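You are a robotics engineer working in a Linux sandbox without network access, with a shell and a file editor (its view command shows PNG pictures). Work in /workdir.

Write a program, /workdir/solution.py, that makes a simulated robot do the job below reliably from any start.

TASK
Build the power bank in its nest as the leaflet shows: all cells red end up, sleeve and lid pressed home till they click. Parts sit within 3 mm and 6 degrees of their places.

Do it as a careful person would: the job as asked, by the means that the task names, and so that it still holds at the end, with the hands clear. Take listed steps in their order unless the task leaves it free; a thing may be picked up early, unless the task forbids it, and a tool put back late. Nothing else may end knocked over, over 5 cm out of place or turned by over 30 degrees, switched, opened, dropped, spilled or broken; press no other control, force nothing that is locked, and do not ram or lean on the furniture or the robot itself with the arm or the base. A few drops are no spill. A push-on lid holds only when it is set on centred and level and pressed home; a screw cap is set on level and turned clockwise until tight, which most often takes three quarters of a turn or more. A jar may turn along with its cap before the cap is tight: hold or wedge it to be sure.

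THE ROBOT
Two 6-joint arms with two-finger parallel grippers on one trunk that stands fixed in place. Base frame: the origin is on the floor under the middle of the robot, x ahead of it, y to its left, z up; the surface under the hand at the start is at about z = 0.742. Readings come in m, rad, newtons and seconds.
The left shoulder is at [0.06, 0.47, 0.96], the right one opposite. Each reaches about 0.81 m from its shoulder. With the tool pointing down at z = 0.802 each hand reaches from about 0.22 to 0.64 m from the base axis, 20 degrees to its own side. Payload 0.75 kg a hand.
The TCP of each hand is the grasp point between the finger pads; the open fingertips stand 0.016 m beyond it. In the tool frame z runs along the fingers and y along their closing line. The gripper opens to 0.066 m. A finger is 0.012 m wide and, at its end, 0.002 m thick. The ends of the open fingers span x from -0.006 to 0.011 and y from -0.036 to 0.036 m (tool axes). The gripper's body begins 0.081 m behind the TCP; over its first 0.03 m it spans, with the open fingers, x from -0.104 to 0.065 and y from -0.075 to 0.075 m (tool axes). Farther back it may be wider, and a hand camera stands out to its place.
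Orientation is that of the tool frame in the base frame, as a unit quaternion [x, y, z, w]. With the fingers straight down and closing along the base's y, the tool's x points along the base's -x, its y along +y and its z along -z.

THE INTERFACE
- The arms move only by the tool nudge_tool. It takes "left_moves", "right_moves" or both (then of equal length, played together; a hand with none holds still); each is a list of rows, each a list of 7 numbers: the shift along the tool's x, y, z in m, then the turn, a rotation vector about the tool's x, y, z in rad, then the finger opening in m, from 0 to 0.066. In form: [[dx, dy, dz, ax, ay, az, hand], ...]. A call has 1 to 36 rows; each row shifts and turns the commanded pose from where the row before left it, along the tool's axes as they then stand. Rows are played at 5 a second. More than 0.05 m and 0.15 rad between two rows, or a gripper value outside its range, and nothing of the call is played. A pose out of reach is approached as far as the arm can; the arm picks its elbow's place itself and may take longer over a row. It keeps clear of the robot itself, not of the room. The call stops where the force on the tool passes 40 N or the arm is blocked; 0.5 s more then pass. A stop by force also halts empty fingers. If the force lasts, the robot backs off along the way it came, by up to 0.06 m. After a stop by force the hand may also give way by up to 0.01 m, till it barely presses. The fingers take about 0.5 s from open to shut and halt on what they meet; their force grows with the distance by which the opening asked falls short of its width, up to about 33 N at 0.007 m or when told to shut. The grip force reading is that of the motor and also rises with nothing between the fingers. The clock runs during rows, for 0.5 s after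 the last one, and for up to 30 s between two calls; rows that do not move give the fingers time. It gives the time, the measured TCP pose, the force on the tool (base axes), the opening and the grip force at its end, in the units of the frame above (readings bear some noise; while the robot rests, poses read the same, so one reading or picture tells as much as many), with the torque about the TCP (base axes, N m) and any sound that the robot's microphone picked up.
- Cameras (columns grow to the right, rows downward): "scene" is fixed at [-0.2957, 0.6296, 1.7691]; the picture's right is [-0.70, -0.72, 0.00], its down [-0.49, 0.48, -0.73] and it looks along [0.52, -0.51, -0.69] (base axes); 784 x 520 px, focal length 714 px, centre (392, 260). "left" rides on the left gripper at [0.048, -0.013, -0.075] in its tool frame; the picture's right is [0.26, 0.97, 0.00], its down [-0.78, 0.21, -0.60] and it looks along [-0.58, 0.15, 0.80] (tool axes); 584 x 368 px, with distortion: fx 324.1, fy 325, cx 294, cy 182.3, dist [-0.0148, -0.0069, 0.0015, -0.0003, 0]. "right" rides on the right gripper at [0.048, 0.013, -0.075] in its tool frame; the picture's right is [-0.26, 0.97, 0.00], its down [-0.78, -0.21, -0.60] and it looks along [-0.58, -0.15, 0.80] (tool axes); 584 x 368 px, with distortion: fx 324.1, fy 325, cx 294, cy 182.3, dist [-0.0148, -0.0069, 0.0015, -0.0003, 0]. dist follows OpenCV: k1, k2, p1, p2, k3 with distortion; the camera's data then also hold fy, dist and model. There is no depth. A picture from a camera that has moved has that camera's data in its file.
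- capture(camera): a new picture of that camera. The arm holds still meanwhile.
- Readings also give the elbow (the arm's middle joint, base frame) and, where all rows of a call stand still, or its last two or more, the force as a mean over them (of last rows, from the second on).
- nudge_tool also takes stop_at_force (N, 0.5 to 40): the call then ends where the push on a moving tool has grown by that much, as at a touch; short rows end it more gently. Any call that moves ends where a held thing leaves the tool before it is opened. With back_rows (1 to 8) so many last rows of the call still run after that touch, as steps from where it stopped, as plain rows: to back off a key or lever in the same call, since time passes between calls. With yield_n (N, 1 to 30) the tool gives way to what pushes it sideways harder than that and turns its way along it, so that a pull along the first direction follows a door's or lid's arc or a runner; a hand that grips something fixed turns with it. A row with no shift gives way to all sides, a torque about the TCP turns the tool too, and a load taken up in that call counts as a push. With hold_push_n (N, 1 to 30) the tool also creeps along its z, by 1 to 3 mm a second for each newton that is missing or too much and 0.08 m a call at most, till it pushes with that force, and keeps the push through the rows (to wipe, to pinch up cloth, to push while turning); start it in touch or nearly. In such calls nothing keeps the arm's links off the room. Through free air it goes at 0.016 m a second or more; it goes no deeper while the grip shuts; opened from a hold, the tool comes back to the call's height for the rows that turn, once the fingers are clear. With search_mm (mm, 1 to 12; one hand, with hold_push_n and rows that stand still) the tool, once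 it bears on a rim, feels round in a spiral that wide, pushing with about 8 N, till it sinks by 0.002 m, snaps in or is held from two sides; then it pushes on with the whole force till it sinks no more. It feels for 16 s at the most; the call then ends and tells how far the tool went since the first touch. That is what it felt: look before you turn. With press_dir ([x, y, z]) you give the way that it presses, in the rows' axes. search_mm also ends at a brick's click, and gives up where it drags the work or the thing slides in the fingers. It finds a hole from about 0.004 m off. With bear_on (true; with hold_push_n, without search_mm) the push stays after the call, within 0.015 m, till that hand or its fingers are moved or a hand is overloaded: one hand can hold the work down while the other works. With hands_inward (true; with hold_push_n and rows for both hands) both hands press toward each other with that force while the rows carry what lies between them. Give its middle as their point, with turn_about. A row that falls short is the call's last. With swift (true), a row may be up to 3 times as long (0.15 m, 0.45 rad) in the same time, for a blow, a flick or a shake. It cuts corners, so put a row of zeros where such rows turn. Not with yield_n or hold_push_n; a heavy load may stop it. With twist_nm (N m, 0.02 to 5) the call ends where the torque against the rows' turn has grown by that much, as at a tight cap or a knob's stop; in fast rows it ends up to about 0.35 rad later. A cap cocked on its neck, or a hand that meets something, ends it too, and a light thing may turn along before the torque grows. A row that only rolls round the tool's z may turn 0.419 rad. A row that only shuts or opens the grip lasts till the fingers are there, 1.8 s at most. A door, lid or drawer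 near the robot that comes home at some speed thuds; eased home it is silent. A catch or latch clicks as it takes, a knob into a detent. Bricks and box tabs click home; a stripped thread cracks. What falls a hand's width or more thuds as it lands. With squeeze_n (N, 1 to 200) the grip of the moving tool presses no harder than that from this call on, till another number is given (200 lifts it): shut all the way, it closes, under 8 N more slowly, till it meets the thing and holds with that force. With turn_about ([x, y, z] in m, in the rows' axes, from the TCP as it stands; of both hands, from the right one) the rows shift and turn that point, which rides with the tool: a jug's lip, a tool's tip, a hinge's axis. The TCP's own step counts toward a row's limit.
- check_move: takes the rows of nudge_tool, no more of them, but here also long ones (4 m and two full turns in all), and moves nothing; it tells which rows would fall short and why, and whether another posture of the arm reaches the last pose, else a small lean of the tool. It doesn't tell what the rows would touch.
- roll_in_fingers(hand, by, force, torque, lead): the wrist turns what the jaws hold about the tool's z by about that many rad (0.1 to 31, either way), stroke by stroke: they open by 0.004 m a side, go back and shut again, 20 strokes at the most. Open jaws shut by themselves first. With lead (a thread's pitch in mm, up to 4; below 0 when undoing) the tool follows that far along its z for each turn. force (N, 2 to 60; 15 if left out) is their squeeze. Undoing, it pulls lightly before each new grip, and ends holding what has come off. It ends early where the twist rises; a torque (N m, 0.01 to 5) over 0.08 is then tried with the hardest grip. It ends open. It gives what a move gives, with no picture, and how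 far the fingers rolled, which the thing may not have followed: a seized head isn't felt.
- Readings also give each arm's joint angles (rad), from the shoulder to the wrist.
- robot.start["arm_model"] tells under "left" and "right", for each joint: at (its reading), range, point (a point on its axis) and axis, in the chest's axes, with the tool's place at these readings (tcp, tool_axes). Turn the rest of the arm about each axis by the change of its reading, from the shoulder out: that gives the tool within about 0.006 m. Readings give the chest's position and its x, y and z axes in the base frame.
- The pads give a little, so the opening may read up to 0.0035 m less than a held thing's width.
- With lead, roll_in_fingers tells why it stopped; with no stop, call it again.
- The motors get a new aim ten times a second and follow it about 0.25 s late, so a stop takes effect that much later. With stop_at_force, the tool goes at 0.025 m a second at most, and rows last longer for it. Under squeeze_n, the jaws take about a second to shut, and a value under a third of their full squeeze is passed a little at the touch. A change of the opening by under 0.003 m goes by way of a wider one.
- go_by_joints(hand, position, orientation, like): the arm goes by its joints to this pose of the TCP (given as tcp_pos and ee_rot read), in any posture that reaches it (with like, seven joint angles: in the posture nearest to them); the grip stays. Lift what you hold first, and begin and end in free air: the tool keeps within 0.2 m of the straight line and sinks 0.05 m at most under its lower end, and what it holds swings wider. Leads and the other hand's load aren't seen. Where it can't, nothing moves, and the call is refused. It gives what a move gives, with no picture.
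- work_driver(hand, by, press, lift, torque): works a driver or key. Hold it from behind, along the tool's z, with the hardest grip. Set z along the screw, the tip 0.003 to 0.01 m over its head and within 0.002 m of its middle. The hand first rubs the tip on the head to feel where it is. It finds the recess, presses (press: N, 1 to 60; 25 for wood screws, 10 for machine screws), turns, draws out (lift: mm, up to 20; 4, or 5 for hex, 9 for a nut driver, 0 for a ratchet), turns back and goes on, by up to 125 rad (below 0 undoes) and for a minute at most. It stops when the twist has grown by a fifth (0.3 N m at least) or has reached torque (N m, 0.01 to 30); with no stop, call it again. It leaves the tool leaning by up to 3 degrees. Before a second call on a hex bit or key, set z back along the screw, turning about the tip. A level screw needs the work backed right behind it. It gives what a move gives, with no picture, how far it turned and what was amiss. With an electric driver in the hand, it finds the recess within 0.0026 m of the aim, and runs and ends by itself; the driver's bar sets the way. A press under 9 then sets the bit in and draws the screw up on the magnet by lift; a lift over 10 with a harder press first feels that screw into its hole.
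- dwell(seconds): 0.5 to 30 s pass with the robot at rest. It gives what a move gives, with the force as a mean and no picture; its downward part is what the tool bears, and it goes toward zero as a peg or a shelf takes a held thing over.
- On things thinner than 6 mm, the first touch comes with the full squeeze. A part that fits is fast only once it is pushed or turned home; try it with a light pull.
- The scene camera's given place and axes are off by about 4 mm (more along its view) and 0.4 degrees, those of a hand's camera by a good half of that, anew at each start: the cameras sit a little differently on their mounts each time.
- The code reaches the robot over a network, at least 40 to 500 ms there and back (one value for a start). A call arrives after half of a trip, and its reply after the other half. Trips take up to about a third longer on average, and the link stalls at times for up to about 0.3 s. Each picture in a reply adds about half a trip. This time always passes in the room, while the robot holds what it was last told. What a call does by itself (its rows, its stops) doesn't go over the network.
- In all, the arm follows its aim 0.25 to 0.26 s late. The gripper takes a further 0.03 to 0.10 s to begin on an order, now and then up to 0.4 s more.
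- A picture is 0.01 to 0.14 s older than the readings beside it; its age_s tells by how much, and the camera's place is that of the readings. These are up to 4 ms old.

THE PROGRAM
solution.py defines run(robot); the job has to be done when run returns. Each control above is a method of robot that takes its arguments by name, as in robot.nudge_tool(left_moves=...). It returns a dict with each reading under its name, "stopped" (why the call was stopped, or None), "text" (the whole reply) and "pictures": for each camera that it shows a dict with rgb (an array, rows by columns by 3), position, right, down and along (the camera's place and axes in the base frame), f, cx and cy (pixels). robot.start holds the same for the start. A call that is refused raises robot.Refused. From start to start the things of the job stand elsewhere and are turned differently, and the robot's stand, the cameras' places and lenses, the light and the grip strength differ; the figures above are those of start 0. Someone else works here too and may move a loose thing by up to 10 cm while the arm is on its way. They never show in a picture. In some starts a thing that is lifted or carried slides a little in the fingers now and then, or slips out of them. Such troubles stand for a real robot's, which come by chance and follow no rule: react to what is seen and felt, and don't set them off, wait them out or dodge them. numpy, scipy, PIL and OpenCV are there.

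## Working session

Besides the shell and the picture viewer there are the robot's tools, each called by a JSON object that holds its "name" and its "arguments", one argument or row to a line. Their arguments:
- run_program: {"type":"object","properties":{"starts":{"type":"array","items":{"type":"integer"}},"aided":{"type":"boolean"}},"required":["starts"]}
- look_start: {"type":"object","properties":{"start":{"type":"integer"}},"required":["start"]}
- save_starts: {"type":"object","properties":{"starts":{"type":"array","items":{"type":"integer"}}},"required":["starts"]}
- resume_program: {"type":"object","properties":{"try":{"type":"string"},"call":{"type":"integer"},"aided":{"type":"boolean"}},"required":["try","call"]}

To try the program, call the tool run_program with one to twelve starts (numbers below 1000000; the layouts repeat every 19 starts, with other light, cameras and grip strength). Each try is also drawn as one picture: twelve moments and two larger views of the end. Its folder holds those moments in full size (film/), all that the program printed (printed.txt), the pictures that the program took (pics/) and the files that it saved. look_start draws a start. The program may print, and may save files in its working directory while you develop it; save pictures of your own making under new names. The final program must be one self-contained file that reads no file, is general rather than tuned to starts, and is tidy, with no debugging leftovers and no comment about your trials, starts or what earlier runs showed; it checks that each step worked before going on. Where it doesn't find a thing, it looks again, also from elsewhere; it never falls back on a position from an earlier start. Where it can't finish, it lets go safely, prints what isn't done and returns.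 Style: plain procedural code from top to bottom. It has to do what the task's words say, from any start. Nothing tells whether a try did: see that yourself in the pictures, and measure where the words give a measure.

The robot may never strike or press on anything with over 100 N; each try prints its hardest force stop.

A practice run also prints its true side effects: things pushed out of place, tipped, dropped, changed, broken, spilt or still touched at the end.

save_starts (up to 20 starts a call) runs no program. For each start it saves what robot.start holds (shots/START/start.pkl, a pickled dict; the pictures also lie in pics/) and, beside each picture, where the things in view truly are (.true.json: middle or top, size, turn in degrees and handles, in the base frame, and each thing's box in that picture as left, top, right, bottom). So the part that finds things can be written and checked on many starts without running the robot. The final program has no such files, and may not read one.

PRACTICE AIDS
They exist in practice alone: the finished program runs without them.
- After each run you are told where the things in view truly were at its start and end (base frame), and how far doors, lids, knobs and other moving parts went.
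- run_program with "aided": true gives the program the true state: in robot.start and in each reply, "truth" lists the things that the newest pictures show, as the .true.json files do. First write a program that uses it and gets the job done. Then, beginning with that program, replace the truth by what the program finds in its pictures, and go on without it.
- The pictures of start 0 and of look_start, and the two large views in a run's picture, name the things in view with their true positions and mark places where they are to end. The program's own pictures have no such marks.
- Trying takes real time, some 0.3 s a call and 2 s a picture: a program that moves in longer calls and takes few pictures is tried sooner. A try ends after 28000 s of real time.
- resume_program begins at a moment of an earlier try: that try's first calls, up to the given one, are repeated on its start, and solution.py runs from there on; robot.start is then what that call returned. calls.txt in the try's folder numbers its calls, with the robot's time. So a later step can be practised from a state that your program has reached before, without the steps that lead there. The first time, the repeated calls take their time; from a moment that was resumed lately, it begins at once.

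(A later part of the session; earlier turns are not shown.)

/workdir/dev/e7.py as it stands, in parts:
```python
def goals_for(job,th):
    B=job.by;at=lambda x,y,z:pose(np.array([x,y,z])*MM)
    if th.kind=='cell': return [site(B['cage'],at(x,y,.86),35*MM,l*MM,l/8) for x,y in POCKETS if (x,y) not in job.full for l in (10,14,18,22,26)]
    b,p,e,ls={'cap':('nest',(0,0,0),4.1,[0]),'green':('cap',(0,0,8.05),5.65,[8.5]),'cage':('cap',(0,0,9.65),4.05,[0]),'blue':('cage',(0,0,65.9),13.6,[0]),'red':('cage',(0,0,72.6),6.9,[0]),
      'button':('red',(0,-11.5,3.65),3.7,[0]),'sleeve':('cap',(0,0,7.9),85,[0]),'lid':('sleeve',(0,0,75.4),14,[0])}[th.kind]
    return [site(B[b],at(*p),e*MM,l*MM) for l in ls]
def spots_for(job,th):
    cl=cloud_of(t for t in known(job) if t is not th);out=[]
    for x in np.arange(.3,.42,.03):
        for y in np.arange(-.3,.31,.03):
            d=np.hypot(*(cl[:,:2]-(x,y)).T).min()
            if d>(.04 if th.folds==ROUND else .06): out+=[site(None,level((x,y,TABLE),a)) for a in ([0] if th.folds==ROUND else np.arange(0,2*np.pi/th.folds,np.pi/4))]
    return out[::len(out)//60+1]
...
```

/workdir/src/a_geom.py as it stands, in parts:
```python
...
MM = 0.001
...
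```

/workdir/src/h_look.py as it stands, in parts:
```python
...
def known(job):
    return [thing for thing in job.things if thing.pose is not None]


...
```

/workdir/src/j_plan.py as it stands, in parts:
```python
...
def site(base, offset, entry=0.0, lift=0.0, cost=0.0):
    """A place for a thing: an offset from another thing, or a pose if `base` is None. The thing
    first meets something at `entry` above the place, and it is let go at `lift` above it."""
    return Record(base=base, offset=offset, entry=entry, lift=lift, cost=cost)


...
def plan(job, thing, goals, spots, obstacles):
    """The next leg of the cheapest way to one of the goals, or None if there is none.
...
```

```bash
cd /workdir; cat src/f_belief.py src/g_motion.py src/h_look.py src/i_room.py
```

```text
# ----------------------------------------------------------------------------
# Belief. One Kalman filter holds the errors of both arms and of all things.
# Each arm has 24 of them: joint zeros, camera mount, base, and a small wobble
# of the tool that fades as the arm moves on. Each thing has six.
# ----------------------------------------------------------------------------

def spread_of(shift, angle):
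    """A pose covariance from standard deviations in millimetres and degrees."""
    return np.diag(np.r_[np.broadcast_to(shift, 3) * MM, np.broadcast_to(angle, 3) * DEG] ** 2)


WOBBLE = spread_of(0.2, 0.08)
ARM_SPREAD = block_diag(np.eye(6) * (2 * DEG) ** 2, spread_of(3, 0.3), spread_of(2.5, 0.3), WOBBLE)


def carried_to(origin, point):
    """Turns a step about `origin` into the same step about `point`."""
    X = np.eye(6)
    X[:3, 3:] = np.cross(np.eye(3), point - origin).T
    return X


def tool_pose(arm, joints=None):
    """Where the tool truly is at these motor angles; at the present ones if none are given."""
    return moved(arm.base @ tool_at(arm.hand, (arm.joints if joints is None else joints) + arm.zeros), arm.wobble)


def motor_angles(arm, T):
    """The motor angles that truly put the tool at T; takes one pose or a stack of them."""
    wobbled = np.array(T)
    wobbled[..., :3, 3] -= arm.wobble[:3]
    wobbled[..., :3, :3] = turn(-arm.wobble[3:]) @ wobbled[..., :3, :3]
    return joints_for(arm.hand, inv(arm.base) @ wobbled) - arm.zeros


def pose_of(thing):
    """A thing's pose in the base frame. While it is held, its own record is in the tool frame."""
    return tool_pose(thing.holder) @ thing.pose if thing.holder else thing.pose


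def tool_errors(job, arm, point):
    """How the filter's errors move a point that rides on the tool."""
    tool, J = jacobian(arm.hand, arm.joints + arm.zeros)
    rows = np.zeros((6, len(job.spread)))
    X = carried_to(tool[:3, 3], point)
    rows[:, arm.slot:arm.slot + 24] = np.c_[X @ J, np.zeros((6, 6)), carried_to(SHOULDER[arm.hand], point), X]
    return rows


def errors_in_view(job, arm, thing):
    """How the filter's errors move a thing against this arm's camera."""
    point, tool = pose_of(thing)[:3, 3], tool_pose(arm)
    rows = -tool_errors(job, arm, point)
    rows[:, arm.slot + 6:arm.slot + 12] = -carried_to((tool @ arm.mount)[:3, 3], point) @ np.kron(np.eye(2), tool[:3, :3])
    if thing.holder:
        rows += tool_errors(job, thing.holder, point)
    if thing.slot is not None:
        axes = tool_pose(thing.holder)[:3, :3] if thing.holder else np.eye(3)
        rows[:, thing.slot:thing.slot + 6] = np.kron(np.eye(2), axes)
    return rows


def believe(job, thing, T, spread, holder=None):
    """Starts a thing's estimate anew."""
    own = slice(thing.slot, thing.slot + 6)
    thing.pose, thing.holder = T, holder
    job.spread[own, :] = job.spread[:, own] = 0
    job.spread[own, own] = spread


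def believe_on(job, thing, base, offset, spread):
    """Starts a thing's estimate at an offset from another thing, whose errors it then shares."""
    believe(job, thing, base.pose @ offset, spread)
    own, other = slice(thing.slot, thing.slot + 6), slice(base.slot, base.slot + 6)
    X = carried_to(base.pose[:3, 3], thing.pose[:3, 3])
    job.spread[own, :] += X @ job.spread[other, :]
    job.spread[:, own] += job.spread[:, other] @ X.T


def doubt(job, thing, spread):
    """Allows for a thing having been shifted a little."""
    job.spread[thing.slot:thing.slot + 6, thing.slot:thing.slot + 6] += spread


def set_joints(job, arm, joints):
    keep = np.exp(-size(joints - arm.joints) / 0.5)
    own = slice(arm.slot + 18, arm.slot + 24)
    arm.joints, arm.wobble = joints, arm.wobble * keep
    job.spread[own, :] *= keep
    job.spread[:, own] *= keep
    job.spread[own, own] += (1 - keep * keep) * WOBBLE


def correct(job, errors):
    for arm in job.arms.values():
        zeros, mount, base, wobble = errors[arm.slot:arm.slot + 24].reshape(4, 6)
        shoulder = pose(SHOULDER[arm.hand])
        arm.zeros, arm.mount, arm.wobble = arm.zeros + zeros, moved(arm.mount, mount), arm.wobble + wobble
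        arm.base = moved(shoulder, base) @ inv(shoulder) @ arm.base
    for thing in job.things:
        if thing.pose is not None:
            thing.pose = moved(thing.pose, errors[thing.slot:thing.slot + 6])


def absorb(job, view, thing, fit):
    """Takes a fit into the filter. A second pass and some added doubt make up for large corrections."""
    seen = inv(view.pose) @ fit.pose
    rows = errors_in_view(job, view.arm, thing)
    gain = job.spread @ rows.T @ np.linalg.inv(np.eye(6) + fit.knowledge @ rows @ job.spread @ rows.T)
    total = np.zeros(len(job.spread))
    for _ in range(2):
        miss = step_between(pose_of(thing), view.pose @ seen) + rows @ total
        errors = gain @ (fit.knowledge @ miss + fit.gradient) - total
        correct(job, errors)
        total += errors
        view.pose = tool_pose(view.arm) @ view.arm.mount
    job.spread -= gain @ fit.knowledge @ rows @ job.spread
    job.spread = (job.spread + job.spread.T) / 2 + np.diag((0.04 * total) ** 2)
# ----------------------------------------------------------------------------
# Motion. The command (`aim`) is kept as motor angles. Friction and weight make
# each joint trail it by an amount that depends on the way the joint last moved.
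# ----------------------------------------------------------------------------

class Trouble(Exception):
    """A step did not work out and has to be looked at and tried again."""


def wrist_reach(arm, joints):
    return size((chain(arm.hand, joints)[2][3] - SHOULDER[arm.hand])[:2])


def play_of(arm, joints):
    """How far the command leads each joint while that moves backward, and forward."""
    raising = -75 * wrist_reach(arm, joints)
    return np.array([[-2.5, raising, -13, -2.5, -4, -2.5], [2.5, -6, 2, 2.5, 3, 2.5]]) * 1e-3


def take_reading(job, reply):
    for arm in job.arms.values():
        set_joints(job, arm, joints_read(reply, arm.hand))
        arm.gap = reply[arm.hand + "_opening"]
    job.reply = reply


def send(job, arm, rows, **options):
    """Plays rows; after a stop the command is no longer known exactly."""
    rows = [[float(x) for x in row] + [float(arm.opening)] for row in rows]
    for first in range(0, len(rows), 36):
        take_reading(job, job.robot.nudge_tool(**{arm.hand + "_moves": rows[first:first + 36]}, **options))
        if job.reply["stopped"]:
            arm.aim, arm.aim_known = arm.joints + play_of(arm, arm.joints).mean(axis=0), False
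            raise Trouble(f"the {arm.hand} arm was stopped: {job.reply['stopped']}")


def play(job, arm, aims, stride=35 * MM, rest=0, **options):
    """Moves the command through the given motor angles, at most `stride` a row."""
    rows = []
    for aim in aims:
        for n in itertools.count(1):
            poses = [tool_at(arm.hand, q) for q in np.linspace(arm.aim, aim, n + 1)]
            steps = [step_between(np.eye(4), inv(A) @ B) for A, B in itertools.pairwise(poses)]
            if all(size(step[:3]) < stride and size(step[3:]) < 0.145 for step in steps):
                break
        rows, arm.aim = rows + steps, aim
    send(job, arm, rows + [np.zeros(6)] * rest, **options)


def regain_aim(job, arm):
    """Makes the command known again, by naming the pose in which the arm stands."""
    aim = arm.joints + play_of(arm, arm.joints).mean(axis=0)
    T = tool_at(arm.hand, aim)
    take_reading(job, job.robot.go_by_joints(hand=arm.hand, position=T[:3, 3].tolist(),
                                             orientation=Rotation.from_matrix(T[:3, :3]).as_quat().tolist()))
    arm.aim, arm.aim_known = aim, True


def follow(job, arm, path, **options):
    """Takes the joints through the waypoints, with the command leading each by its play."""
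    aims, lead = [], arm.aim - arm.joints
    for before, joints in itertools.pairwise([arm.joints, *path]):
        if np.isnan(joints).any():
            raise Trouble("the place is out of reach")
        backward, forward = play_of(arm, joints)
        lead = np.select([joints > before + 0.002, joints < before - 0.002], [forward, backward], lead)
        aims.append(joints + lead)
    play(job, arm, aims, **options)


def shift_aim(job, arm, shift, stride=12 * MM, **options):
    """Shifts the command without turning it, which is the steadiest way for the arm to move."""
    aim = joints_for(arm.hand, moved(tool_at(arm.hand, arm.aim), shift))
    if np.isnan(aim).any():
        raise Trouble("the place is out of reach")
    n = int(size(shift) / stride) + 1
    row = np.r_[shift @ tool_at(arm.hand, arm.aim)[:3, :3] / n, 0, 0, 0]
    arm.aim = aim
    send(job, arm, [row] * n, **options)


def steer(job, arm, miss, sink):
    """One small step down and against a level miss. It takes up the waist's play at once,
    and it adds nothing where the command already strains against an obstacle."""
    axes = about_z(arm.joints[0])
    outward, across, _ = 0.65 * np.clip(np.r_[miss[:2], 0] @ axes, -4 * MM, 4 * MM)
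    lead, (backward, forward) = arm.aim - arm.joints, play_of(arm, arm.joints)
    reach = wrist_reach(arm, arm.joints)
    if abs(across) > 0.25 * MM:
        across += np.sign(across) * max(0.7 * forward[0] - np.sign(across) * lead[0], 0) * reach
    across = np.clip(across, min((-0.008 - lead[0]) * reach, 0), max((0.008 - lead[0]) * reach, 0))
    outward = np.clip(outward, -4 * MM * (lead[2] < forward[2] + 0.012), 4 * MM * (lead[2] > backward[2] - 0.01))
    shift_aim(job, arm, axes @ (outward, across, -sink))


def held_up(arm):
    """How far the tool stands above its command; this grows when it bears on something."""
    return tool_at(arm.hand, arm.joints)[2, 3] - tool_at(arm.hand, arm.aim)[2, 3]


def set_opening(job, arm, opening, **options):
    arm.opening = float(np.clip(opening, 0, WIDE_OPEN))
    send(job, arm, [np.zeros(6)], **options)
# ----------------------------------------------------------------------------
# Looking: every picture keeps the things in it, and the arm's errors, up to date.
# ----------------------------------------------------------------------------

def known(job):
    return [thing for thing in job.things if thing.pose is not None]


def middle_of(thing):
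    return apply(pose_of(thing), thing.form["middle"])


def blinds_for(job, view, thing=None):
    """What may hide a thing in this view: the fingers and all other things."""
    jaws = (jaws_shape(round(view.arm.gap / MM)), tool_pose(view.arm), MM)
    return [jaws] + [(other.form, pose_of(other), 0.3 * MM) for other in known(job) if other is not thing]


def take_view(job, arm):
    reply = job.robot.capture(camera=arm.hand)
    view = view_of(reply["pictures"][arm.hand])
    set_joints(job, arm, joints_near(arm.hand, arm.joints, view.stated @ inv(arm.stated_mount), 1e-4))
    view.arm, view.pose, view.fits = arm, tool_pose(arm) @ arm.mount, {}
    return view


def track(job, view, thing, blinds):
    """Fits a thing where it is expected; a good fit goes into the filter."""
    rows = errors_in_view(job, view.arm, thing)
    spread = 2 * rows @ job.spread @ rows.T + spread_of(0.3, 0.2)
    fit = locate(view, thing.form, pose_of(thing), spread, blinds)
    if fit and fit.support > thing.fair:
        absorb(job, view, thing, fit)
    return fit


def look(job, arm, things):
    view = take_view(job, arm)
    for thing in things:
        if thing.pose is not None:
            view.fits[thing.name] = track(job, view, thing, blinds_for(job, view, thing))
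    return view
# ----------------------------------------------------------------------------
# Room: how near the hand comes to things, and paths that keep clear of them.
# ----------------------------------------------------------------------------

CRUISE = TABLE + 120 * MM


def cloud_of(things):
    return np.vstack([np.zeros((0, 3))] + [apply(thing.pose, thing.cloud) for thing in things if not thing.holder])


def load_of(job, arm):
    return next((thing for thing in job.things if thing.holder is arm), None)


def bodies_at(job, arm, tool, opening):
    """The shapes that move with the tool, each with its pose."""
    load = load_of(job, arm)
    gap = load.width if load else opening
    return [(HAND, tool), (jaws_shape(round(gap / MM)), tool)] + ([(load.form, tool @ load.pose)] if load else [])


def lowest_of(bodies):
    return min(apply(T, form["corners"])[:, 2].min() for form, T in bodies)


def room_at(job, arm, joints, cloud):
    bodies = bodies_at(job, arm, tool_pose(arm, joints), arm.opening)
    return min(lowest_of(bodies) - TABLE, *(distance_to(form, T, cloud) for form, T in bodies))


def room_along(job, arm, start, end, cloud):
    steps = int(np.abs(end - start) @ (30, 30, 25, 10, 10, 6)) + 2
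    return min(room_at(job, arm, joints, cloud) for joints in np.linspace(start, end, steps)[1:])


def ways_out(job, arm, joints):
    """Postures near these joints with the hand at cruising height or above, more and more drawn in."""
    postures = []
    for drawn_in, extra in ((0, 0), (0.3, 0.02), (0, 0.07), (0.7, 0.06), (1.2, 0.1)):
        q = np.clip(joints + drawn_in * np.array([0, -0.6, 1, 0, -0.3, 0]), LOWEST + 0.1, HIGHEST - 0.1)
        while q[1] > -1 and lowest_of(bodies_at(job, arm, tool_pose(arm, q), arm.opening)) < CRUISE + extra:
            q[1] -= 0.03
        postures.append(q)
    return postures


def path_to(job, arm, end):
    """Waypoints to the motor angles `end`: the first path with ample room, or else the roomiest."""
    start, cloud = arm.joints, cloud_of(known(job))
    enough = min(20 * MM, 0.8 * room_at(job, arm, start, cloud), 0.8 * room_at(job, arm, end, cloud))
    if np.abs(end - start).max() < 0.25 and room_along(job, arm, start, end, cloud) >= enough:
        return [end]
    outs = [(q, room_along(job, arm, start, q, cloud)) for q in ways_out(job, arm, start)]
    ins = [(q, room_along(job, arm, q, end, cloud)) for q in ways_out(job, arm, end)]
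    best, most = None, -np.inf
    for i, k in sorted(itertools.product(range(len(outs)), repeat=2), key=sum):
        room = min(outs[i][1], ins[k][1])
        if room > most:
            room = min(room, room_along(job, arm, outs[i][0], ins[k][0], cloud) - 5 * MM)
        if room > most:
            best, most = [outs[i][0], ins[k][0], end], room
        if most >= enough:
            break
    if most < min(0, enough):
        raise Trouble("there is no free path")
    return best


def park_joints(arm):
    side = 1 if arm.hand == "left" else -1
    return np.array([-0.1 * side, -0.55, 2.25, 0, 1.3, 0])


def move_to(job, arm, joints):
    if np.isnan(joints).any():
        raise Trouble("the place is out of reach")
    if not arm.aim_known:
        regain_aim(job, arm)
    follow(job, arm, path_to(job, arm, joints), rest=1)


def park(job, arm):
    if size(arm.joints - park_joints(arm)) > 0.2:
        move_to(job, arm, park_joints(arm))


def travel(job, arm, tool):
    """Takes the tool to a pose in free air, with the other arm out of the way."""
    for other in job.arms.values():
        if other is not arm:
            park(job, other)
    move_to(job, arm, motor_angles(arm, tool))


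def rise(job, arm, height):
    """Straight up, as far as the arm's reach allows."""
    tool = tool_pose(arm)
    path = motor_angles(arm, np.array([raised(tool, h) for h in np.linspace(0, height, 5)[1:]]))
    follow(job, arm, [joints for joints in path if joints[2] > ELBOW_CRANK + 0.1], stride=12 * MM, rest=1)
```

```bash
cd /workdir; cat src/j_plan.py src/k_handle.py dev/h1.py dev/e7.py dev/mk.sh dev/show.py dev/lib.py
```

```text
# ----------------------------------------------------------------------------
# Planning: which hand, which grip, and whether the thing has to be set down on
# the way so that it can be gripped anew or by the other hand.
# ----------------------------------------------------------------------------

HOVER = 45 * MM
RELAY_COST = 9


def site(base, offset, entry=0.0, lift=0.0, cost=0.0):
    """A place for a thing: an offset from another thing, or a pose if `base` is None. The thing
    first meets something at `entry` above the place, and it is let go at `lift` above it."""
    return Record(base=base, offset=offset, entry=entry, lift=lift, cost=cost)


def pose_at(place):
    return place.base.pose @ place.offset if place.base else place.offset


def spins_of(thing):
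    return np.array([level((0, 0, 0), k * 2 * np.pi / thing.folds) for k in range(thing.folds)])


def grips_of(thing):
    """Tool poses in the thing's frame with their costs. The jaws always close along its y."""
    grips, costs = [], []
    if thing.kind == "cell":
        for (rank, height), tilt, flip in itertools.product(enumerate(thing.tips), range(0, 131, 10), (0, np.pi)):
            R = about_y(np.pi - tilt * DEG) @ about_z(flip)
            grips.append(pose(UP * (height + 4 * MM) - R @ (TIP - 4 * MM * UP), R))
            costs.append(0.5 * rank)
    else:
        offsets = (0,) if thing.folds == ROUND else range(-24, 25, 8)
        for (rank, height), tilt, flip, x in itertools.product(enumerate(thing.tips), range(-44, 45, 4),
                                                               (0, np.pi), offsets):
            R = about_y(np.pi - tilt * DEG) @ about_z(flip)
            grips.append(pose((x * MM, 0, height + TIP_HALF_WIDTH * abs(np.sin(tilt * DEG))) - R @ TIP, R))
            costs.append(1.5 * rank + (x / 13) ** 2)
    return np.array(grips), np.array(costs)


def posture_cost(arm, tools):
    """How awkward each tool pose is for the arm; infinite where it cannot be held above the table."""
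    q = motor_angles(arm, tools)
    bend = np.maximum(q[..., 2] + arm.zeros[2] - ELBOW_CRANK, 0.01)
    tilt = np.arccos(np.clip(-tools[..., 2, 2], -1, 1))
    cost = (tilt / (45 * DEG)) ** 2 + (0.7 / bend) ** 2 + (0.35 / np.maximum(q[..., 4], 0.01)) ** 2
    lowest = (tools[..., 2, :3] @ HAND["corners"].T).min(axis=-1) + tools[..., 2, 3]
    fine = (q > LOWEST + 0.1).all(axis=-1) & (q < HIGHEST - 0.1).all(axis=-1) & (bend > 0.25) & (q[..., 4] > 0.2)
    return np.where(fine & (lowest > TABLE + 10 * MM), cost, np.inf)


def opening_for(thing, margin):
    return min(thing.width + 2 * margin, WIDE_OPEN)


def crowding(thing, T, tool, margin, cloud):
    """The cost of the hand's nearness to things when it has `thing` at T between its open jaws."""
    jaws = jaws_shape(round(opening_for(thing, margin) / MM))
    if lowest_of([(jaws, tool)]) < TABLE + 0.5 * MM:
        return np.inf
    own = apply(T, thing.cloud)
    room = min(distance_to(HAND, tool, np.r_[cloud, own]) - 3 * MM, distance_to(jaws, tool, cloud))
    return (3 * MM / room) ** 1.5 if room > 0.8 * MM else np.inf


def plan(job, thing, goals, spots, obstacles):
    """The next leg of the cheapest way to one of the goals, or None if there is none.

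    Costs are tabled by place, grip (with its hand) and spin. Nearness to other things is
    worked out only for the entries that the cheapest way would use."""
    grips, grip_costs = grips_of(thing)
    arms = [arm for arm in job.arms.values() for _ in grips]
    grips, grip_costs = np.r_[grips, grips], np.r_[grip_costs, grip_costs]
    if thing.holder:
        arms, grips, grip_costs = arms + [thing.holder], np.r_[grips, [inv(thing.pose)]], np.r_[grip_costs, 0]
    spins, cloud = spins_of(thing), cloud_of(other for other in obstacles if other is not thing)
    places = [site(None, pose_of(thing))] + goals + spots
    poses = np.array([raised(pose_at(place), place.lift) for place in places])
    table = np.empty((len(places), len(grips), len(spins)))
    for arm in job.arms.values():
        own = np.array([other is arm for other in arms])
        for i, place in enumerate(places):
            tools = poses[i] @ spins @ grips[own, None]
            above = posture_cost(arm, raised(tools, place.entry - place.lift + HOVER))
            table[i, own] = (posture_cost(arm, tools) + 0.2 * above) * (2 if place.base else 1) + place.cost
    if thing.holder:
        table[0] = np.inf
        table[0, -1] = 0
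    checked, best, first_spot = {(0, len(grips) - 1, 0)} if thing.holder else set(), table.min(axis=2), 1 + len(goals)
    while True:
        stops = [best[1:first_spot]]
        for _ in range(2 if spots else 0):
            onward = (best[first_spot:] + grip_costs + np.min(stops[-1], axis=0)).min(axis=1) + RELAY_COST
            stops.append(np.r_[best[1:first_spot], best[first_spot:] + onward[:, None]])
        way, total, i = [], None, 0
        for costs in stops[::-1]:
            by_grip = best[i] + grip_costs + costs.min(axis=0)
            g = by_grip.argmin()
            total = total or by_grip[g]
            way += [(i, g, table[i, g].argmin())]
            i = 1 + costs[:, g].argmin()
            way += [(i, g, table[i, g].argmin())]
            if i < first_spot:
                break
        if not np.isfinite(total):
            return None
        if checked.issuperset(way):
            (_, g, before), (i, _, after) = way[:2]
            return Record(arm=arms[g], grip=spins[before] @ grips[g], place=places[i], spin=spins[after],
                          tool=poses[i] @ spins[after] @ grips[g], final=i < first_spot, cost=total)
        for i, g, s in set(way) - checked:
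            checked.add((i, g, s))
            margin = 2 * MM if 0 < i < first_spot else 4 * MM
            table[i, g, s] += crowding(thing, poses[i], poses[i] @ spins[s] @ grips[g], margin, cloud)
            best[i, g] = table[i, g].min()
# ----------------------------------------------------------------------------
# Handling: picking up, lowering into a place, letting go.
# ----------------------------------------------------------------------------

SQUEEZE = 25


def free_axes(thing, T, shift, tilt, yaw):
    """A covariance for a thing at T that leaves out any turn about a round thing's own axis."""
    spread = spread_of(shift, (tilt, tilt, yaw))
    if thing.folds == ROUND:
        across = np.eye(3) - np.outer(T[:3, 2], T[:3, 2])
        spread[3:, 3:] = across @ spread[3:, 3:] @ across
    return spread


def confirmed(view, thing):
    fit = view.fits.get(thing.name)
    return bool(fit) and fit.support > thing.fair


def lower(job, arm, miss_of, until, entry=None, push=4 * MM):
    """Lowers the tool till it is `until` above its goal, steering by the miss that `miss_of` tells.

    Where it is held up near `entry` it keeps a light push and feels round for the way in.
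    Gives the height that it has got to."""
    free, felt = held_up(arm), 0
    for _ in range(70):
        miss = miss_of()
        height, pressed = -miss[2], held_up(arm) - free
        TRACE(job, arm, miss, pressed)
        if height < until + 0.5 * MM:
            break
        if pressed > 0.75 * push:
            felt += 1
            if felt > (16 if entry and height > entry - 2 * MM else 3):
                break
        if felt > 2:
            miss = miss + about_z(2.4 * felt)[:, 0] * 0.45 * MM * np.sqrt(felt - 2)
        to_entry = height - (until if entry is None or height < entry - 2 * MM else entry)
        sink = min(np.clip(0.5 * to_entry, 2.5 * MM, 8 * MM), push - pressed, height - until + 0.5 * MM)
        steer(job, arm, miss, max(sink, -MM))
    return -miss_of()[2]


def come_down_to(job, arm, tool):
    follow(job, arm, [motor_angles(arm, tool)], stride=15 * MM)


def pick_up(job, arm, thing, grip):
    def miss():
        return apply(thing.pose @ grip, TIP) - apply(tool_pose(arm), TIP)

    clear = max(apply(thing.pose, thing.form["corners"])[:, 2].max() - apply(thing.pose @ grip, TIP)[2], 0)
    arm.opening = WIDE_OPEN
    travel(job, arm, raised(thing.pose @ grip, clear + HOVER))
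    doubt(job, thing, free_axes(thing, thing.pose, (3, 3, 0.5), 0.3, 3))
    if not confirmed(look(job, arm, [thing]), thing):
        raise Trouble(f"the {thing.kind} is not where it was")
    come_down_to(job, arm, raised(thing.pose @ grip, clear + 28 * MM))
    come_down_to(job, arm, raised(thing.pose @ grip, clear + 14 * MM))
    if not confirmed(look(job, arm, [thing]), thing):
        raise Trouble(f"the {thing.kind} is not where it was")
    arm.opening = opening_for(thing, 4 * MM)
    if lower(job, arm, miss, 0) > 2 * MM:
        raise Trouble(f"the fingers do not get round the {thing.kind}")
    set_opening(job, arm, 0, squeeze_n=SQUEEZE)
    if abs(arm.gap - thing.width + MM) > 3 * MM:
        raise Trouble(f"the {thing.kind} is not in the fingers")
    take_hold(job, arm, thing)
    rise(job, arm, HOVER)
    check_load(job, arm, thing)


def take_hold(job, arm, thing):
    """The jaws centre the thing and square it to their closing line; the rest stays as it was seen."""
    held = inv(tool_pose(arm)) @ thing.pose
    if thing.folds == ROUND:
        held = moved(held, np.r_[0, 0, 0, np.cross(held[:3, 2], unit(held[:3, 2] * (1, 0, 1)))])
    else:
        held = moved(held, np.r_[0, 0, 0, np.cross(held[:3, 1], np.array([0, np.sign(held[1, 1]), 0]))])
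    held[1, 3] = 0
    believe(job, thing, held, spread_of((0, 0.3, 0), (0.4, 0, 0.4)) + slide_in_jaws(thing, held, 1, 1.5), arm)


def slide_in_jaws(thing, held, shift, angle):
    """The covariance of a slide along the pads, and of a swing about the line between them."""
    X = carried_to(TIP, held[:3, 3])
    return X @ spread_of((shift, 0.05, shift), (0.05, angle, 0.05)) @ X.T


def check_load(job, arm, thing, others=()):
    """Sees how the thing now sits in the fingers."""
    doubt(job, thing, slide_in_jaws(thing, thing.pose, 0.5, 1))
    view = look(job, arm, [thing, *others])
    if not confirmed(view, thing):
        doubt(job, thing, slide_in_jaws(thing, thing.pose, 4, 6))
        if not confirmed(look(job, arm, [thing]), thing):
            raise Trouble(f"the {thing.kind} does not show in the fingers")


def put_down(job, arm, thing, place, spin):
    def tool_goal():
        return pose_at(place) @ spin @ inv(thing.pose)

    def miss():
        return pose_at(place)[:3, 3] - pose_of(thing)[:3, 3]

    around = job.built if place.base else []
    travel(job, arm, raised(tool_goal(), place.entry + HOVER))
    check_load(job, arm, thing, around)
    come_down_to(job, arm, raised(tool_goal(), place.entry + 30 * MM))
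    come_down_to(job, arm, raised(tool_goal(), place.entry + 17 * MM))
    check_load(job, arm, thing, around)
    lower(job, arm, miss, place.entry + 6 * MM)
    if place.base:
        look(job, arm, [thing, *around])
    return lower(job, arm, miss, place.lift or -MM, place.entry)


def let_go(job, arm, thing, place):
    set_opening(job, arm, opening_for(thing, 2 * MM))
    spread = free_axes(thing, pose_at(place), 1, 1, 1)
    if place.base:
        believe_on(job, thing, place.base, place.offset, spread)
    else:
        believe(job, thing, raised(pose_of(thing), place.offset[2, 3] - pose_of(thing)[2, 3]), spread)
    rise(job, arm, HOVER)
    set_opening(job, arm, WIDE_OPEN)
import pickle,time
np.set_printoptions(precision=2,suppress=True,linewidth=200)
SC=np.repeat([MM,DEG],3)
NAMES={'bottom cap':'cap','green contact board':'green','cell cage':'cage','cell':'cell','blue contact board':'blue','red control board':'red','power button':'button','sleeve':'sleeve','port lid':'lid','cell stand':'stand','leaflet':'leaflet'}
LOG=[];VIEWS=[]
f1=lambda v,s=1e3:' '.join('%.1f'%(x*s) for x in v)
def TRACE(job,arm,miss,pressed):
    LOG.append((arm.hand,arm.aim.copy(),arm.joints.copy(),miss,pressed,job.reply[arm.hand+'_wrist_force']));print('      ',f1(miss),'p %.1f'%(pressed*1e3),'CLICK' if 'click' in job.reply['text'] else '')
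_look=look
def look(job,arm,things):
    before={t.name:t.pose for t in things};v=_look(job,arm,things)
    VIEWS.append(Record(tag='',hand=arm.hand,rgb=v.rgb,stated=v.stated,pose=v.pose,focal=v.focal,centre=v.centre,dist=v.dist,faint=v.faint,joints=arm.joints,gap=arm.gap,tool=tool_pose(arm),poses={t.name:pose_of(t) for t in known(job)},held=[t.name for t in job.things if t.holder],fits={n:f and (f.support,f.shown) for n,f in v.fits.items()}))
    print(f'  look{len(VIEWS)-1}:',' '.join(f'{n} {f.support:.2f}/{f.shown:.1f}/{size(job.by[n].pose[:3,3]-before[n][:3,3])*1e3:.1f}' for n,f in v.fits.items() if f))
    return v
def setup(robot,nest,truth):
    job=Record(robot=robot,arms={},things=[]);st=robot.start
    for i,h in enumerate(HANDS):
        q=joints_read(st,h);M=inv(tool_at(h,q))@view_of(st['pictures'][h]).stated
        job.arms[h]=Record(hand=h,slot=24*i,joints=q,zeros=np.zeros(6),mount=M,stated_mount=M,base=np.eye(4),wobble=np.zeros(6),aim=q,aim_known=False,opening=WIDE_OPEN,gap=WIDE_OPEN)
    items=[('nest',level(nest,-90*DEG),spread_of((2,2,.5),(.2,.2,2)))]
    for t in truth:
        if t['name'] in NAMES:
            n=NAMES[t['name']];items.append((n,level([*t['centre'][:2],t['foot_top_z'][0]],t['yaw']*DEG),spread_of((2,2,1),(.3,.3,2 if n not in('cell','button') else 0.01))))
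    job.spread=block_diag(ARM_SPREAD,ARM_SPREAD,np.zeros((6*len(items),)*2));job.by={}
    for n,T,S in items:
        k=len([t for t in job.things if t.kind==n]);name=n+str(k) if n=='cell' else n
        th=Record(name=name,kind=n,pose=None,holder=None,slot=48+6*len(job.things),**vars(KINDS[n]));job.things.append(th);believe(job,th,T,S);job.by[name]=th
    job.built=[job.by['nest']]
    for h,arm in job.arms.items():
        regain_aim(job,arm);v=take_view(job,arm)
        f=track(job,v,Record(name='jaws',form=jaws_shape(66),pose=np.eye(4),holder=arm,slot=None,fair=.6),[]);print(h,'jaws',round(f.support,2))
    return job
def save(job,name='log.pkl'):
    r=job.robot;job.robot=None;job.reply=None
    pickle.dump((job,LOG,VIEWS),open(name,'wb'));job.robot=r
def goals_for(job,th):
    B=job.by;at=lambda x,y,z:pose(np.array([x,y,z])*MM)
    if th.kind=='cell': return [site(B['cage'],at(x,y,.86),35*MM,l*MM,l/8) for x,y in POCKETS if (x,y) not in job.full for l in (10,14,18,22,26)]
    b,p,e,ls={'cap':('nest',(0,0,0),4.1,[0]),'green':('cap',(0,0,8.05),5.65,[8.5]),'cage':('cap',(0,0,9.65),4.05,[0]),'blue':('cage',(0,0,65.9),13.6,[0]),'red':('cage',(0,0,72.6),6.9,[0]),
      'button':('red',(0,-11.5,3.65),3.7,[0]),'sleeve':('cap',(0,0,7.9),85,[0]),'lid':('sleeve',(0,0,75.4),14,[0])}[th.kind]
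    return [site(B[b],at(*p),e*MM,l*MM) for l in ls]
def spots_for(job,th):
    cl=cloud_of(t for t in known(job) if t is not th);out=[]
    for x in np.arange(.3,.42,.03):
        for y in np.arange(-.3,.31,.03):
            d=np.hypot(*(cl[:,:2]-(x,y)).T).min()
            if d>(.04 if th.folds==ROUND else .06): out+=[site(None,level((x,y,TABLE),a)) for a in ([0] if th.folds==ROUND else np.arange(0,2*np.pi/th.folds,np.pi/4))]
    return out[::len(out)//60+1]
def bring(job,th):
    while 1:
        t0=time.time();leg=plan(job,th,goals_for(job,th),spots_for(job,th),known(job));arm=leg.arm
        print('==',th.name,arm.hand,'cost %.1f'%leg.cost,'tilt %.0f'%(np.arccos(-leg.tool[2,2])/DEG),'camup',leg.tool[2,0]>0,'tip',f1(apply(leg.grip,TIP)),'lift',leg.place.lift,'final',leg.final,'t %.1f'%(time.time()-t0))
        pick_up(job,arm,th,leg.grip);print('  held',f1(step_between(inv(leg.grip),th.pose)/SC,1),'gap',arm.gap)
        leg=plan(job,th,goals_for(job,th),spots_for(job,th),known(job))
        h=put_down(job,arm,th,leg.place,leg.spin);print('  at',f1(step_between(pose_at(leg.place)@leg.spin,pose_of(th))/SC,1),'lift',leg.place.lift)
        if th.kind in('sleeve','lid') and leg.final:
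            for k in range(8):
                shift_aim(job,arm,-5*MM*UP);print('   push',f1(step_between(pose_at(leg.place)@leg.spin,pose_of(th))/SC,1),f1([held_up(arm)]),job.reply[arm.hand+'_wrist_force'],'CLICK' if 'click' in job.reply['text'] else '')
                if 'click' in job.reply['text']: print(job.reply['text']);break
            look(job,arm,[th,*job.built]);shift_aim(job,arm,UP*held_up(arm))
        let_go(job,arm,th,leg.place)
        look(job,arm,[*job.built,th]);print('  placed',f1(step_between(pose_at(leg.place),th.pose)/SC,1))
        if leg.final:
            job.built.append(th)
            if th.kind=='cell': job.full.append(tuple(np.round(leg.place.offset[:2,3]/MM).astype(int)))
            return
def run(robot):
    job=setup(robot,(0.40,0,0.748),TRUTH0);B=job.by;job.full=[]
    try:
        for hand,sg in (('left',-1),('right',1)):
          for P,az,t in (((0.36,-0.06*sg,0.89),50,0),((0.39,-0.07*sg,0.87),90,10),((0.36,-0.25*sg,0.92),20,0)):
            travel(job,job.arms[hand],pose(P,about_z(az*sg*DEG)@about_y((180-t)*DEG)));look(job,job.arms[hand],[B[n] for n in ('nest','green','blue','red','cage','lid')])
        for n in ('cap','green','cage','cell0','cell1','cell2','cell3','cell4','cell5','blue','red','button','sleeve','lid'): bring(job,B[n])
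        for arm in job.arms.values(): park(job,arm)
    finally: save(job)
#!/bin/bash
cd /workdir; cat src/*.py "$@" > solution.py; python -m pyflakes solution.py 2>/dev/null; python -c "import ast;ast.parse(open('solution.py').read())"
import sys
sys.path.insert(0,'/workdir/dev')
from lib import *
def load(run):
    f=glob.glob(f'/workdir/runs/{run}*/log.pkl')[0];return pickle.load(open(f,'rb'))
def show(run,idx,cols=3,px=580,names=None,crop=False):
    job,LOG,V=load(run)[:3];forms={t.name:t.form for t in job.things};ims=[]
    for i in idx:
        v=V[i];it=[(forms[n],v.poses[n]) for n in (names or v.fits) if n in v.poses]
        im=overlay(v,it,[(jaws_shape(round(v.gap/MM)),v.tool,0)],box=None if crop else 'all',px=px)
        cv2.putText(im,f'{i} {v.tag}',(3,14),0,.5,(0,255,255));ims.append(im)
    mont(ims,'/workdir/v/a.png',cols)
if __name__=='__main__':
    show(sys.argv[1],eval(sys.argv[2]),int(sys.argv[3]),int(sys.argv[4]),sys.argv[5].split(',') if len(sys.argv)>5 and sys.argv[5] else None,len(sys.argv)>6)
import glob,pickle,json,time,sys,os
for _f in sorted(glob.glob('/workdir/src/*.py')): exec(compile(open(_f).read(),_f,'exec'))
sys.path.insert(0,'/workdir/dev')
from mont import mont
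np.set_printoptions(precision=2,suppress=True,linewidth=200)
SC=np.repeat([MM,DEG],3)
def overlay(view,items,blinds=(),S=3,box=None,pad=12,px=520,gamma=0.8):
    im=cv2.resize((255*(view.rgb[:,:,::-1]/255)**gamma).astype('u1'),None,fx=S,fy=S,interpolation=cv2.INTER_CUBIC);U=[]
    for form,T in items:
        rows,_=visible_edges(view,form,T,[(f,t,0) for f,t in items if t is not T]+list(blinds));u=project(view,apply(T,rows[:,:3]))
        for p in u: cv2.circle(im,tuple(np.round(((p+.5)*S-.5)*8).astype(int)),9,(255,0,255),-1,cv2.LINE_AA,3)
        U.append(u)
    if box=='all': return cv2.resize(im,None,fx=px/im.shape[1],fy=px/im.shape[1],interpolation=cv2.INTER_AREA)[::-1,::-1].copy()
    U=np.vstack(U)
    if box is None: c=(U.min(0)+U.max(0))/2;r=np.ptp(U,axis=0).max()/2+pad
    else: c,r=np.array(box[:2]),box[2]
    A=np.array([[-1,0,(c[0]+r)*S],[0,-1,(c[1]+r)*S]])*(px/(2*r*S))
    return cv2.warpAffine(im,A,(px,px),flags=cv2.INTER_AREA)
def bundle(build,par,free,views,Ts,iters=6,R=2.0):
    par=dict(par)
    for it in range(iters):
        form=build(par);forms=[build({**par,k:par[k]+1e-2}) for k in free]
        N=len(free)+6*len(views);H=np.eye(N)*1e-2;b=np.zeros(N);rs=[]
        for i,(v,T) in enumerate(zip(views,Ts)):
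            eye=v.pose[:3,3];E=edges_seen_from(form,apply(inv(T),eye));P=apply(T,E[:,:3])
            ok=~hidden(form,T,eye,P)&unhidden(v,P,getattr(v,'blinds',()))
            u,n,mo=outline(v,E[ok],T)
            off,w=nearest_edges(v,u,n,E[ok,9],R);w=w*E[ok,10]/(1+(off/(R/3))**2)**2
            J=np.zeros((ok.sum(),N))
            for j,f in enumerate(forms):
                E2=edges_seen_from(f,apply(inv(T),eye))
                if len(E2)==len(E): J[:,j]=((project(v,apply(T,E2[ok,:3]))-u)*n).sum(1)/1e-2
            J[:,len(free)+6*i:][:,:6]=np.einsum('ni,nij->nj',n,mo)
            H+=J.T@(J*w[:,None]);b+=J.T@(w*off);rs.append(np.sqrt((w*off**2).sum()/w.sum()))
        x=np.linalg.solve(H,b)
        for j,k in enumerate(free): par[k]+=x[j]
        Ts=[moved(T,x[len(free)+6*i:][:6]) for i,T in enumerate(Ts)]
    sd=np.sqrt(np.diag(np.linalg.inv(H)))*0.3
    print(', '.join(f'{k}={par[k]:.2f}'+(f'({sd[j]:.2f})' if sd[j]>.08 else '') for j,k in enumerate(free)),'rms',np.round(np.mean(rs),2))
    return par,Ts
```

{"name": "run_program", "arguments": {
  "starts": [0]
}}

```text
start 0: the program crashed; ended at 115 s after 65 calls; force stops 0; side effects: wb lower is still touched; picture: runs/016_start0/film.png
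truly, at the start (base frame, m): bottom cap middle [0.288, -0.068, 0.749], turned 90.0 degrees; green contact board middle [0.411, -0.188, 0.756], turned -93.0 degrees; cell cage middle [0.322, 0.296, 0.782], turned 54.0 degrees; cell middle [0.483, 0.282, 0.772], turned -49.0 degrees; cell middle [0.415, 0.305, 0.779], turned -50.0 degrees; cell middle [0.415, 0.265, 0.779], turned -10.0 degrees; cell middle [0.415, 0.225, 0.779], turned 30.0 degrees; cell middle [0.299, 0.186, 0.774], turned -163.0 degrees; cell middle [0.315, 0.067, 0.774], turned 27.0 degrees; blue contact board middle [0.405, -0.287, 0.759], turned -93.0 degrees; red control board middle [0.4, -0.387, 0.76], turned -93.0 degrees; power button middle [0.339, 0.019, 0.748], turned 69.0 degrees; sleeve middle [0.298, -0.441, 0.781], turned -167.0 degrees; port lid middle [0.239, 0.064, 0.749], turned -74.0 degrees; leaflet middle [0.57, -0.005, 0.873], turned -91.0 degrees; cell stand middle [0.415, 0.245, 0.753], turned -90.0 degrees
truly, at the end (base frame, m): bottom cap middle [0.4, 0.001, 0.755], turned -90.0 degrees; green contact board middle [0.41, -0.186, 0.803], turned -94.0 degrees; cell cage middle [0.322, 0.296, 0.782], turned 54.0 degrees; cell middle [0.483, 0.282, 0.772], turned -49.0 degrees; cell middle [0.415, 0.305, 0.779], turned -50.0 degrees; cell middle [0.415, 0.265, 0.779], turned -10.0 degrees; cell middle [0.415, 0.225, 0.779], turned 30.0 degrees; cell middle [0.299, 0.186, 0.774], turned -163.0 degrees; cell middle [0.315, 0.067, 0.774], turned 27.0 degrees; blue contact board middle [0.405, -0.287, 0.759], turned -93.0 degrees; red control board middle [0.4, -0.387, 0.76], turned -93.0 degrees; power button middle [0.339, 0.019, 0.748], turned 69.0 degrees; sleeve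 middle [0.298, -0.441, 0.781], turned -167.0 degrees; port lid middle [0.239, 0.064, 0.749], turned -74.0 degrees; board rest middle [0.405, -0.287, 0.748], turned -93.0 degrees; leaflet middle [0.57, -0.005, 0.873], turned -91.0 degrees
5/1.0/0.8 lid 0.88/0.2/1.3
  look2: nest 0.99/0.1/0.1 cage 1.00/0.1/0.7
  look3: nest 0.98/0.9/0.2 green 0.99/0.5/1.0 lid 1.00/0.2/0.7
  look4: nest 0.91/1.0/0.2 cage 0.72/1.0/0.5
  look5: nest 0.99/0.1/0.4 green 0.97/0.8/0.5 blue 0.94/1.0/0.5 red 0.93/1.0/1.5
== cap right cost 4.0 tilt 8 camup True tip 0.0 0.0 3.2 lift 0.0 final True t 0.6
  look6: cap 0.74/0.9/1.8
  look7: cap 0.76/0.9/0.4
       0.7 1.8 -25.1 p 0.0 
       -0.8 0.5 -20.3 p -0.7 
       0.2 0.8 -15.1 p -1.2 
       0.7 1.5 -9.2 p -2.0 
       0.7 1.0 -4.2 p -2.3 
       0.5 0.9 -0.9 p -3.2 
       0.3 0.6 -0.2 p -2.5 
  look8: cap 0.52/0.8/0.9
  held 0.2 -0.3 -0.8 0.1 -0.5 -0.3 gap 0.053
  look9: cap 0.55/0.8/0.3 nest 0.89/0.1/0.0
  look10: cap 0.53/0.8/0.1 nest 0.91/0.2/0.1
       0.6 0.9 -19.0 p 0.0 
       1.3 1.5 -14.1 p -1.0 
       2.6 2.9 -8.3 p -4.3 
  look11: cap 0.52/0.8/0.1 nest 0.89/0.3/0.0
       2.1 2.9 -8.3 p 0.0 
       0.6 0.3 -6.3 p 0.5 
       0.2 -0.1 -3.2 p -0.1 
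       -0.1 -0.4 -2.9 p 2.1 
       0.1 -0.4 -1.5 p 2.6 
       -0.1 -0.5 -0.7 p 3.2 
       -0.2 -0.6 -0.5 p 3.8 
       -0.3 -0.6 -0.4 p 3.9 
       -0.2 -0.4 0.0 p 3.6 
  at 0.2 0.4 -0.0 -0.5 0.5 0.1 lift 0.0
  look12: nest 0.91/0.6/0.0 cap 0.57/0.9/0.8
  placed 0.6 -0.5 0.2 -1.5 -0.7 -0.0
== green right cost 5.3 tilt 11 camup True tip 0.0 0.0 -0.5 lift 0.0085 final True t 0.5
  look13: green 0.94/1.0/0.7
  look14: green 0.91/1.0/0.2
       0.2 0.6 -16.2 p 0.0 
       -0.2 0.4 -12.4 p 0.3 
       -0.4 0.1 -9.0 p 0.6 
       -0.1 0.4 -5.6 p 0.6 
       0.3 0.4 -2.7 p 0.5 
       1.4 1.4 1.5 p -1.2 
  look15: green 0.86/0.9/0.8
  held -2.3 -0.1 -3.2 0.3 -0.3 0.8 gap 0.0446
Traceback (most recent call last):
  File "solution.py", line 1328, in run
    for n in ('cap','green','cage','cell0','cell1','cell2','cell3','cell4','cell5','blue','red','button','sleeve','lid'): bring(job,B[n])
                                                                                                                          ~~~~~^^^^^^^^^^
  File "solution.py", line 1310, in bring
    h=put_down(job,arm,th,leg.place,leg.spin);print('  at',f1(step_between(pose_at(leg.place)@leg.spin,pose_of(th))/SC,1),'lift',leg.place.lift)
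                          ^^^^^^^^^
AttributeError: 'NoneType' object has no attribute 'place'
```

```bash
cd /workdir; python - <<'E'
import re
s=open('dev/e7.py').read()
s=s.replace("5.65,[8.5])","5.65,[7,8.5,10,12,14])").replace("return [site(B[b],at(*p),e*MM,l*MM) for l in ls]","return [site(B[b],at(*p),e*MM,l*MM,l/8) for l in ls]")
s=s.replace("leg=plan(job,th,goals_for(job,th),spots_for(job,th),known(job))\n        h=","leg=plan(job,th,goals_for(job,th),spots_for(job,th),known(job)) or leg\n        h=")
open('dev/e7.py','w').write(s)
E
dev/mk.sh dev/h1.py dev/truth0.py dev/e7.py
```

```text
(no output)
```

{"name": "run_program", "arguments": {
  "starts": [0]
}}

```text
start 0: the program crashed; ended at 911 s after 569 calls; force stops 0; side effects: none; picture: runs/017_start0/film.png
truly, at the start (base frame, m): bottom cap middle [0.288, -0.068, 0.749], turned 90.0 degrees; green contact board middle [0.411, -0.188, 0.756], turned -93.0 degrees; cell cage middle [0.322, 0.296, 0.782], turned 54.0 degrees; cell middle [0.483, 0.282, 0.772], turned -49.0 degrees; cell middle [0.415, 0.305, 0.779], turned -50.0 degrees; cell middle [0.415, 0.265, 0.779], turned -10.0 degrees; cell middle [0.415, 0.225, 0.779], turned 30.0 degrees; cell middle [0.299, 0.186, 0.774], turned -163.0 degrees; cell middle [0.315, 0.067, 0.774], turned 27.0 degrees; blue contact board middle [0.405, -0.287, 0.759], turned -93.0 degrees; red control board middle [0.4, -0.387, 0.76], turned -93.0 degrees; power button middle [0.339, 0.019, 0.748], turned 69.0 degrees; sleeve middle [0.298, -0.441, 0.781], turned -167.0 degrees; port lid middle [0.239, 0.064, 0.749], turned -74.0 degrees; leaflet middle [0.57, -0.005, 0.873], turned -91.0 degrees; cell stand middle [0.415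, 0.245, 0.753], turned -90.0 degrees
truly, at the end (base frame, m): bottom cap middle [0.4, 0.001, 0.755], turned -90.0 degrees; cell cage middle [0.4, 0.002, 0.8], turned -90.0 degrees; cell middle [0.412, 0.025, 0.791], turned 12.0 degrees; cell middle [0.39, -0.019, 0.791], turned -34.0 degrees; blue contact board middle [0.4, 0.002, 0.827], turned 90.0 degrees; red control board middle [0.401, 0.001, 0.836], turned -89.0 degrees; power button middle [0.386, 0.013, 0.838], turned 33.0 degrees; sleeve middle [0.4, 0.001, 0.797], turned 90.0 degrees; port lid middle [0.239, 0.064, 0.749], turned -74.0 degrees; cell stand middle [0.413, 0.246, 0.753], turned -90.0 degrees; leaflet middle [0.57, -0.005, 0.873], turned -91.0 degrees; board rest middle [0.405, -0.287, 0.748], turned -93.0 degrees
9.6 p 3.6 
       0.6 0.0 -57.4 p 1.8 
       0.8 0.3 -56.3 p 2.9 
       0.7 0.1 -54.8 p 2.5 
       0.3 0.0 -53.9 p 3.1 
       0.7 0.2 -52.8 p 2.9 
       1.0 0.6 -50.2 p 1.4 
       1.0 0.4 -47.7 p 1.5 
       0.8 0.5 -43.9 p 0.2 
       0.5 0.1 -39.5 p -0.4 
       -1.5 -1.8 -38.6 p 3.1 
       -1.0 -1.4 -36.4 p 1.8 
       -0.6 -0.9 -34.2 p 1.8 
       -0.1 -0.5 -32.0 p 1.8 
       -0.5 -1.1 -31.7 p 3.7 
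  at 0.5 1.1 31.7 -0.2 0.2 0.1 lift 0.0
   push 0.8 0.7 27.1 -0.2 0.2 0.1 -3.5 [1.1, 0.8, 3.6] 
   push 0.7 0.5 21.3 -0.2 0.1 0.1 -4.3 [1.0, 1.2, 3.4] 
   push 0.7 0.6 16.1 -0.2 0.2 0.2 -4.5 [1.3, 3.0, 3.3] 
   push 0.7 0.7 11.0 -0.2 0.2 0.2 -4.6 [-0.5, -0.4, 3.3] 
   push 1.0 1.0 7.3 -0.1 0.1 0.2 -3.3 [3.7, 4.0, 6.0] 
   push 1.5 2.9 6.5 0.3 0.0 0.1 0.9 [1.7, 1.8, 8.7] 
   push 1.7 4.6 6.3 0.7 -0.1 0.3 5.6 [0.8, 1.0, 12.3] 
   push 2.2 6.1 5.7 1.0 -0.2 0.2 10.0 [-1.1, -2.1, 16.1] 
  look96: sleeve 0.54/0.8/0.0 nest 0.00/0.0/0.1 cage 0.74/0.1/0.1 blue 0.66/0.2/2.2 red 0.77/0.9/0.5 button 0.32/1.0/0.5
  look97: nest 0.77/0.1/0.1 cage 0.38/0.1/0.0 blue 0.99/0.1/0.1 red 0.89/0.8/0.1 button 0.30/0.9/0.1 sleeve 0.82/1.0/3.6
  placed 0.2 -1.2 3.4 -0.1 -1.2 -0.1
== lid right cost 3.3 tilt 17 camup True tip 0.0 0.0 6.9 lift 0.0 final True t 0.2
  look98: lid 0.87/1.0/1.4
  look99: lid 0.86/1.0/0.1
       -0.1 -1.4 -20.1 p 0.0 
       0.5 -1.1 -16.5 p 0.4 
       -1.2 -2.5 -15.7 p 3.2 
       -0.4 -1.0 -13.4 p 1.7 
       -0.4 -0.7 -11.8 p 2.4 
       -0.5 -0.7 -11.3 p 3.5 
       -0.2 0.4 -9.9 p 2.6 
       -0.4 0.2 -9.6 p 3.7 
       -0.3 0.4 -9.1 p 3.5 
Traceback (most recent call last):
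  File "solution.py", line 1328, in run
    for n in ('cap','green','cage','cell0','cell1','cell2','cell3','cell4','cell5','blue','red','button','sleeve','lid'): bring(job,B[n])
                                                                                                                          ~~~~~^^^^^^^^^^
  File "solution.py", line 1308, in bring
    pick_up(job,arm,th,leg.grip);print('  held',f1(step_between(inv(leg.grip),th.pose)/SC,1),'gap',arm.gap)
    ~~~~~~~^^^^^^^^^^^^^^^^^^^^^
  File "solution.py", line 1191, in pick_up
    raise Trouble(f"the fingers do not get round the {thing.kind}")
<run_path>.Trouble: the fingers do not get round the lid
```

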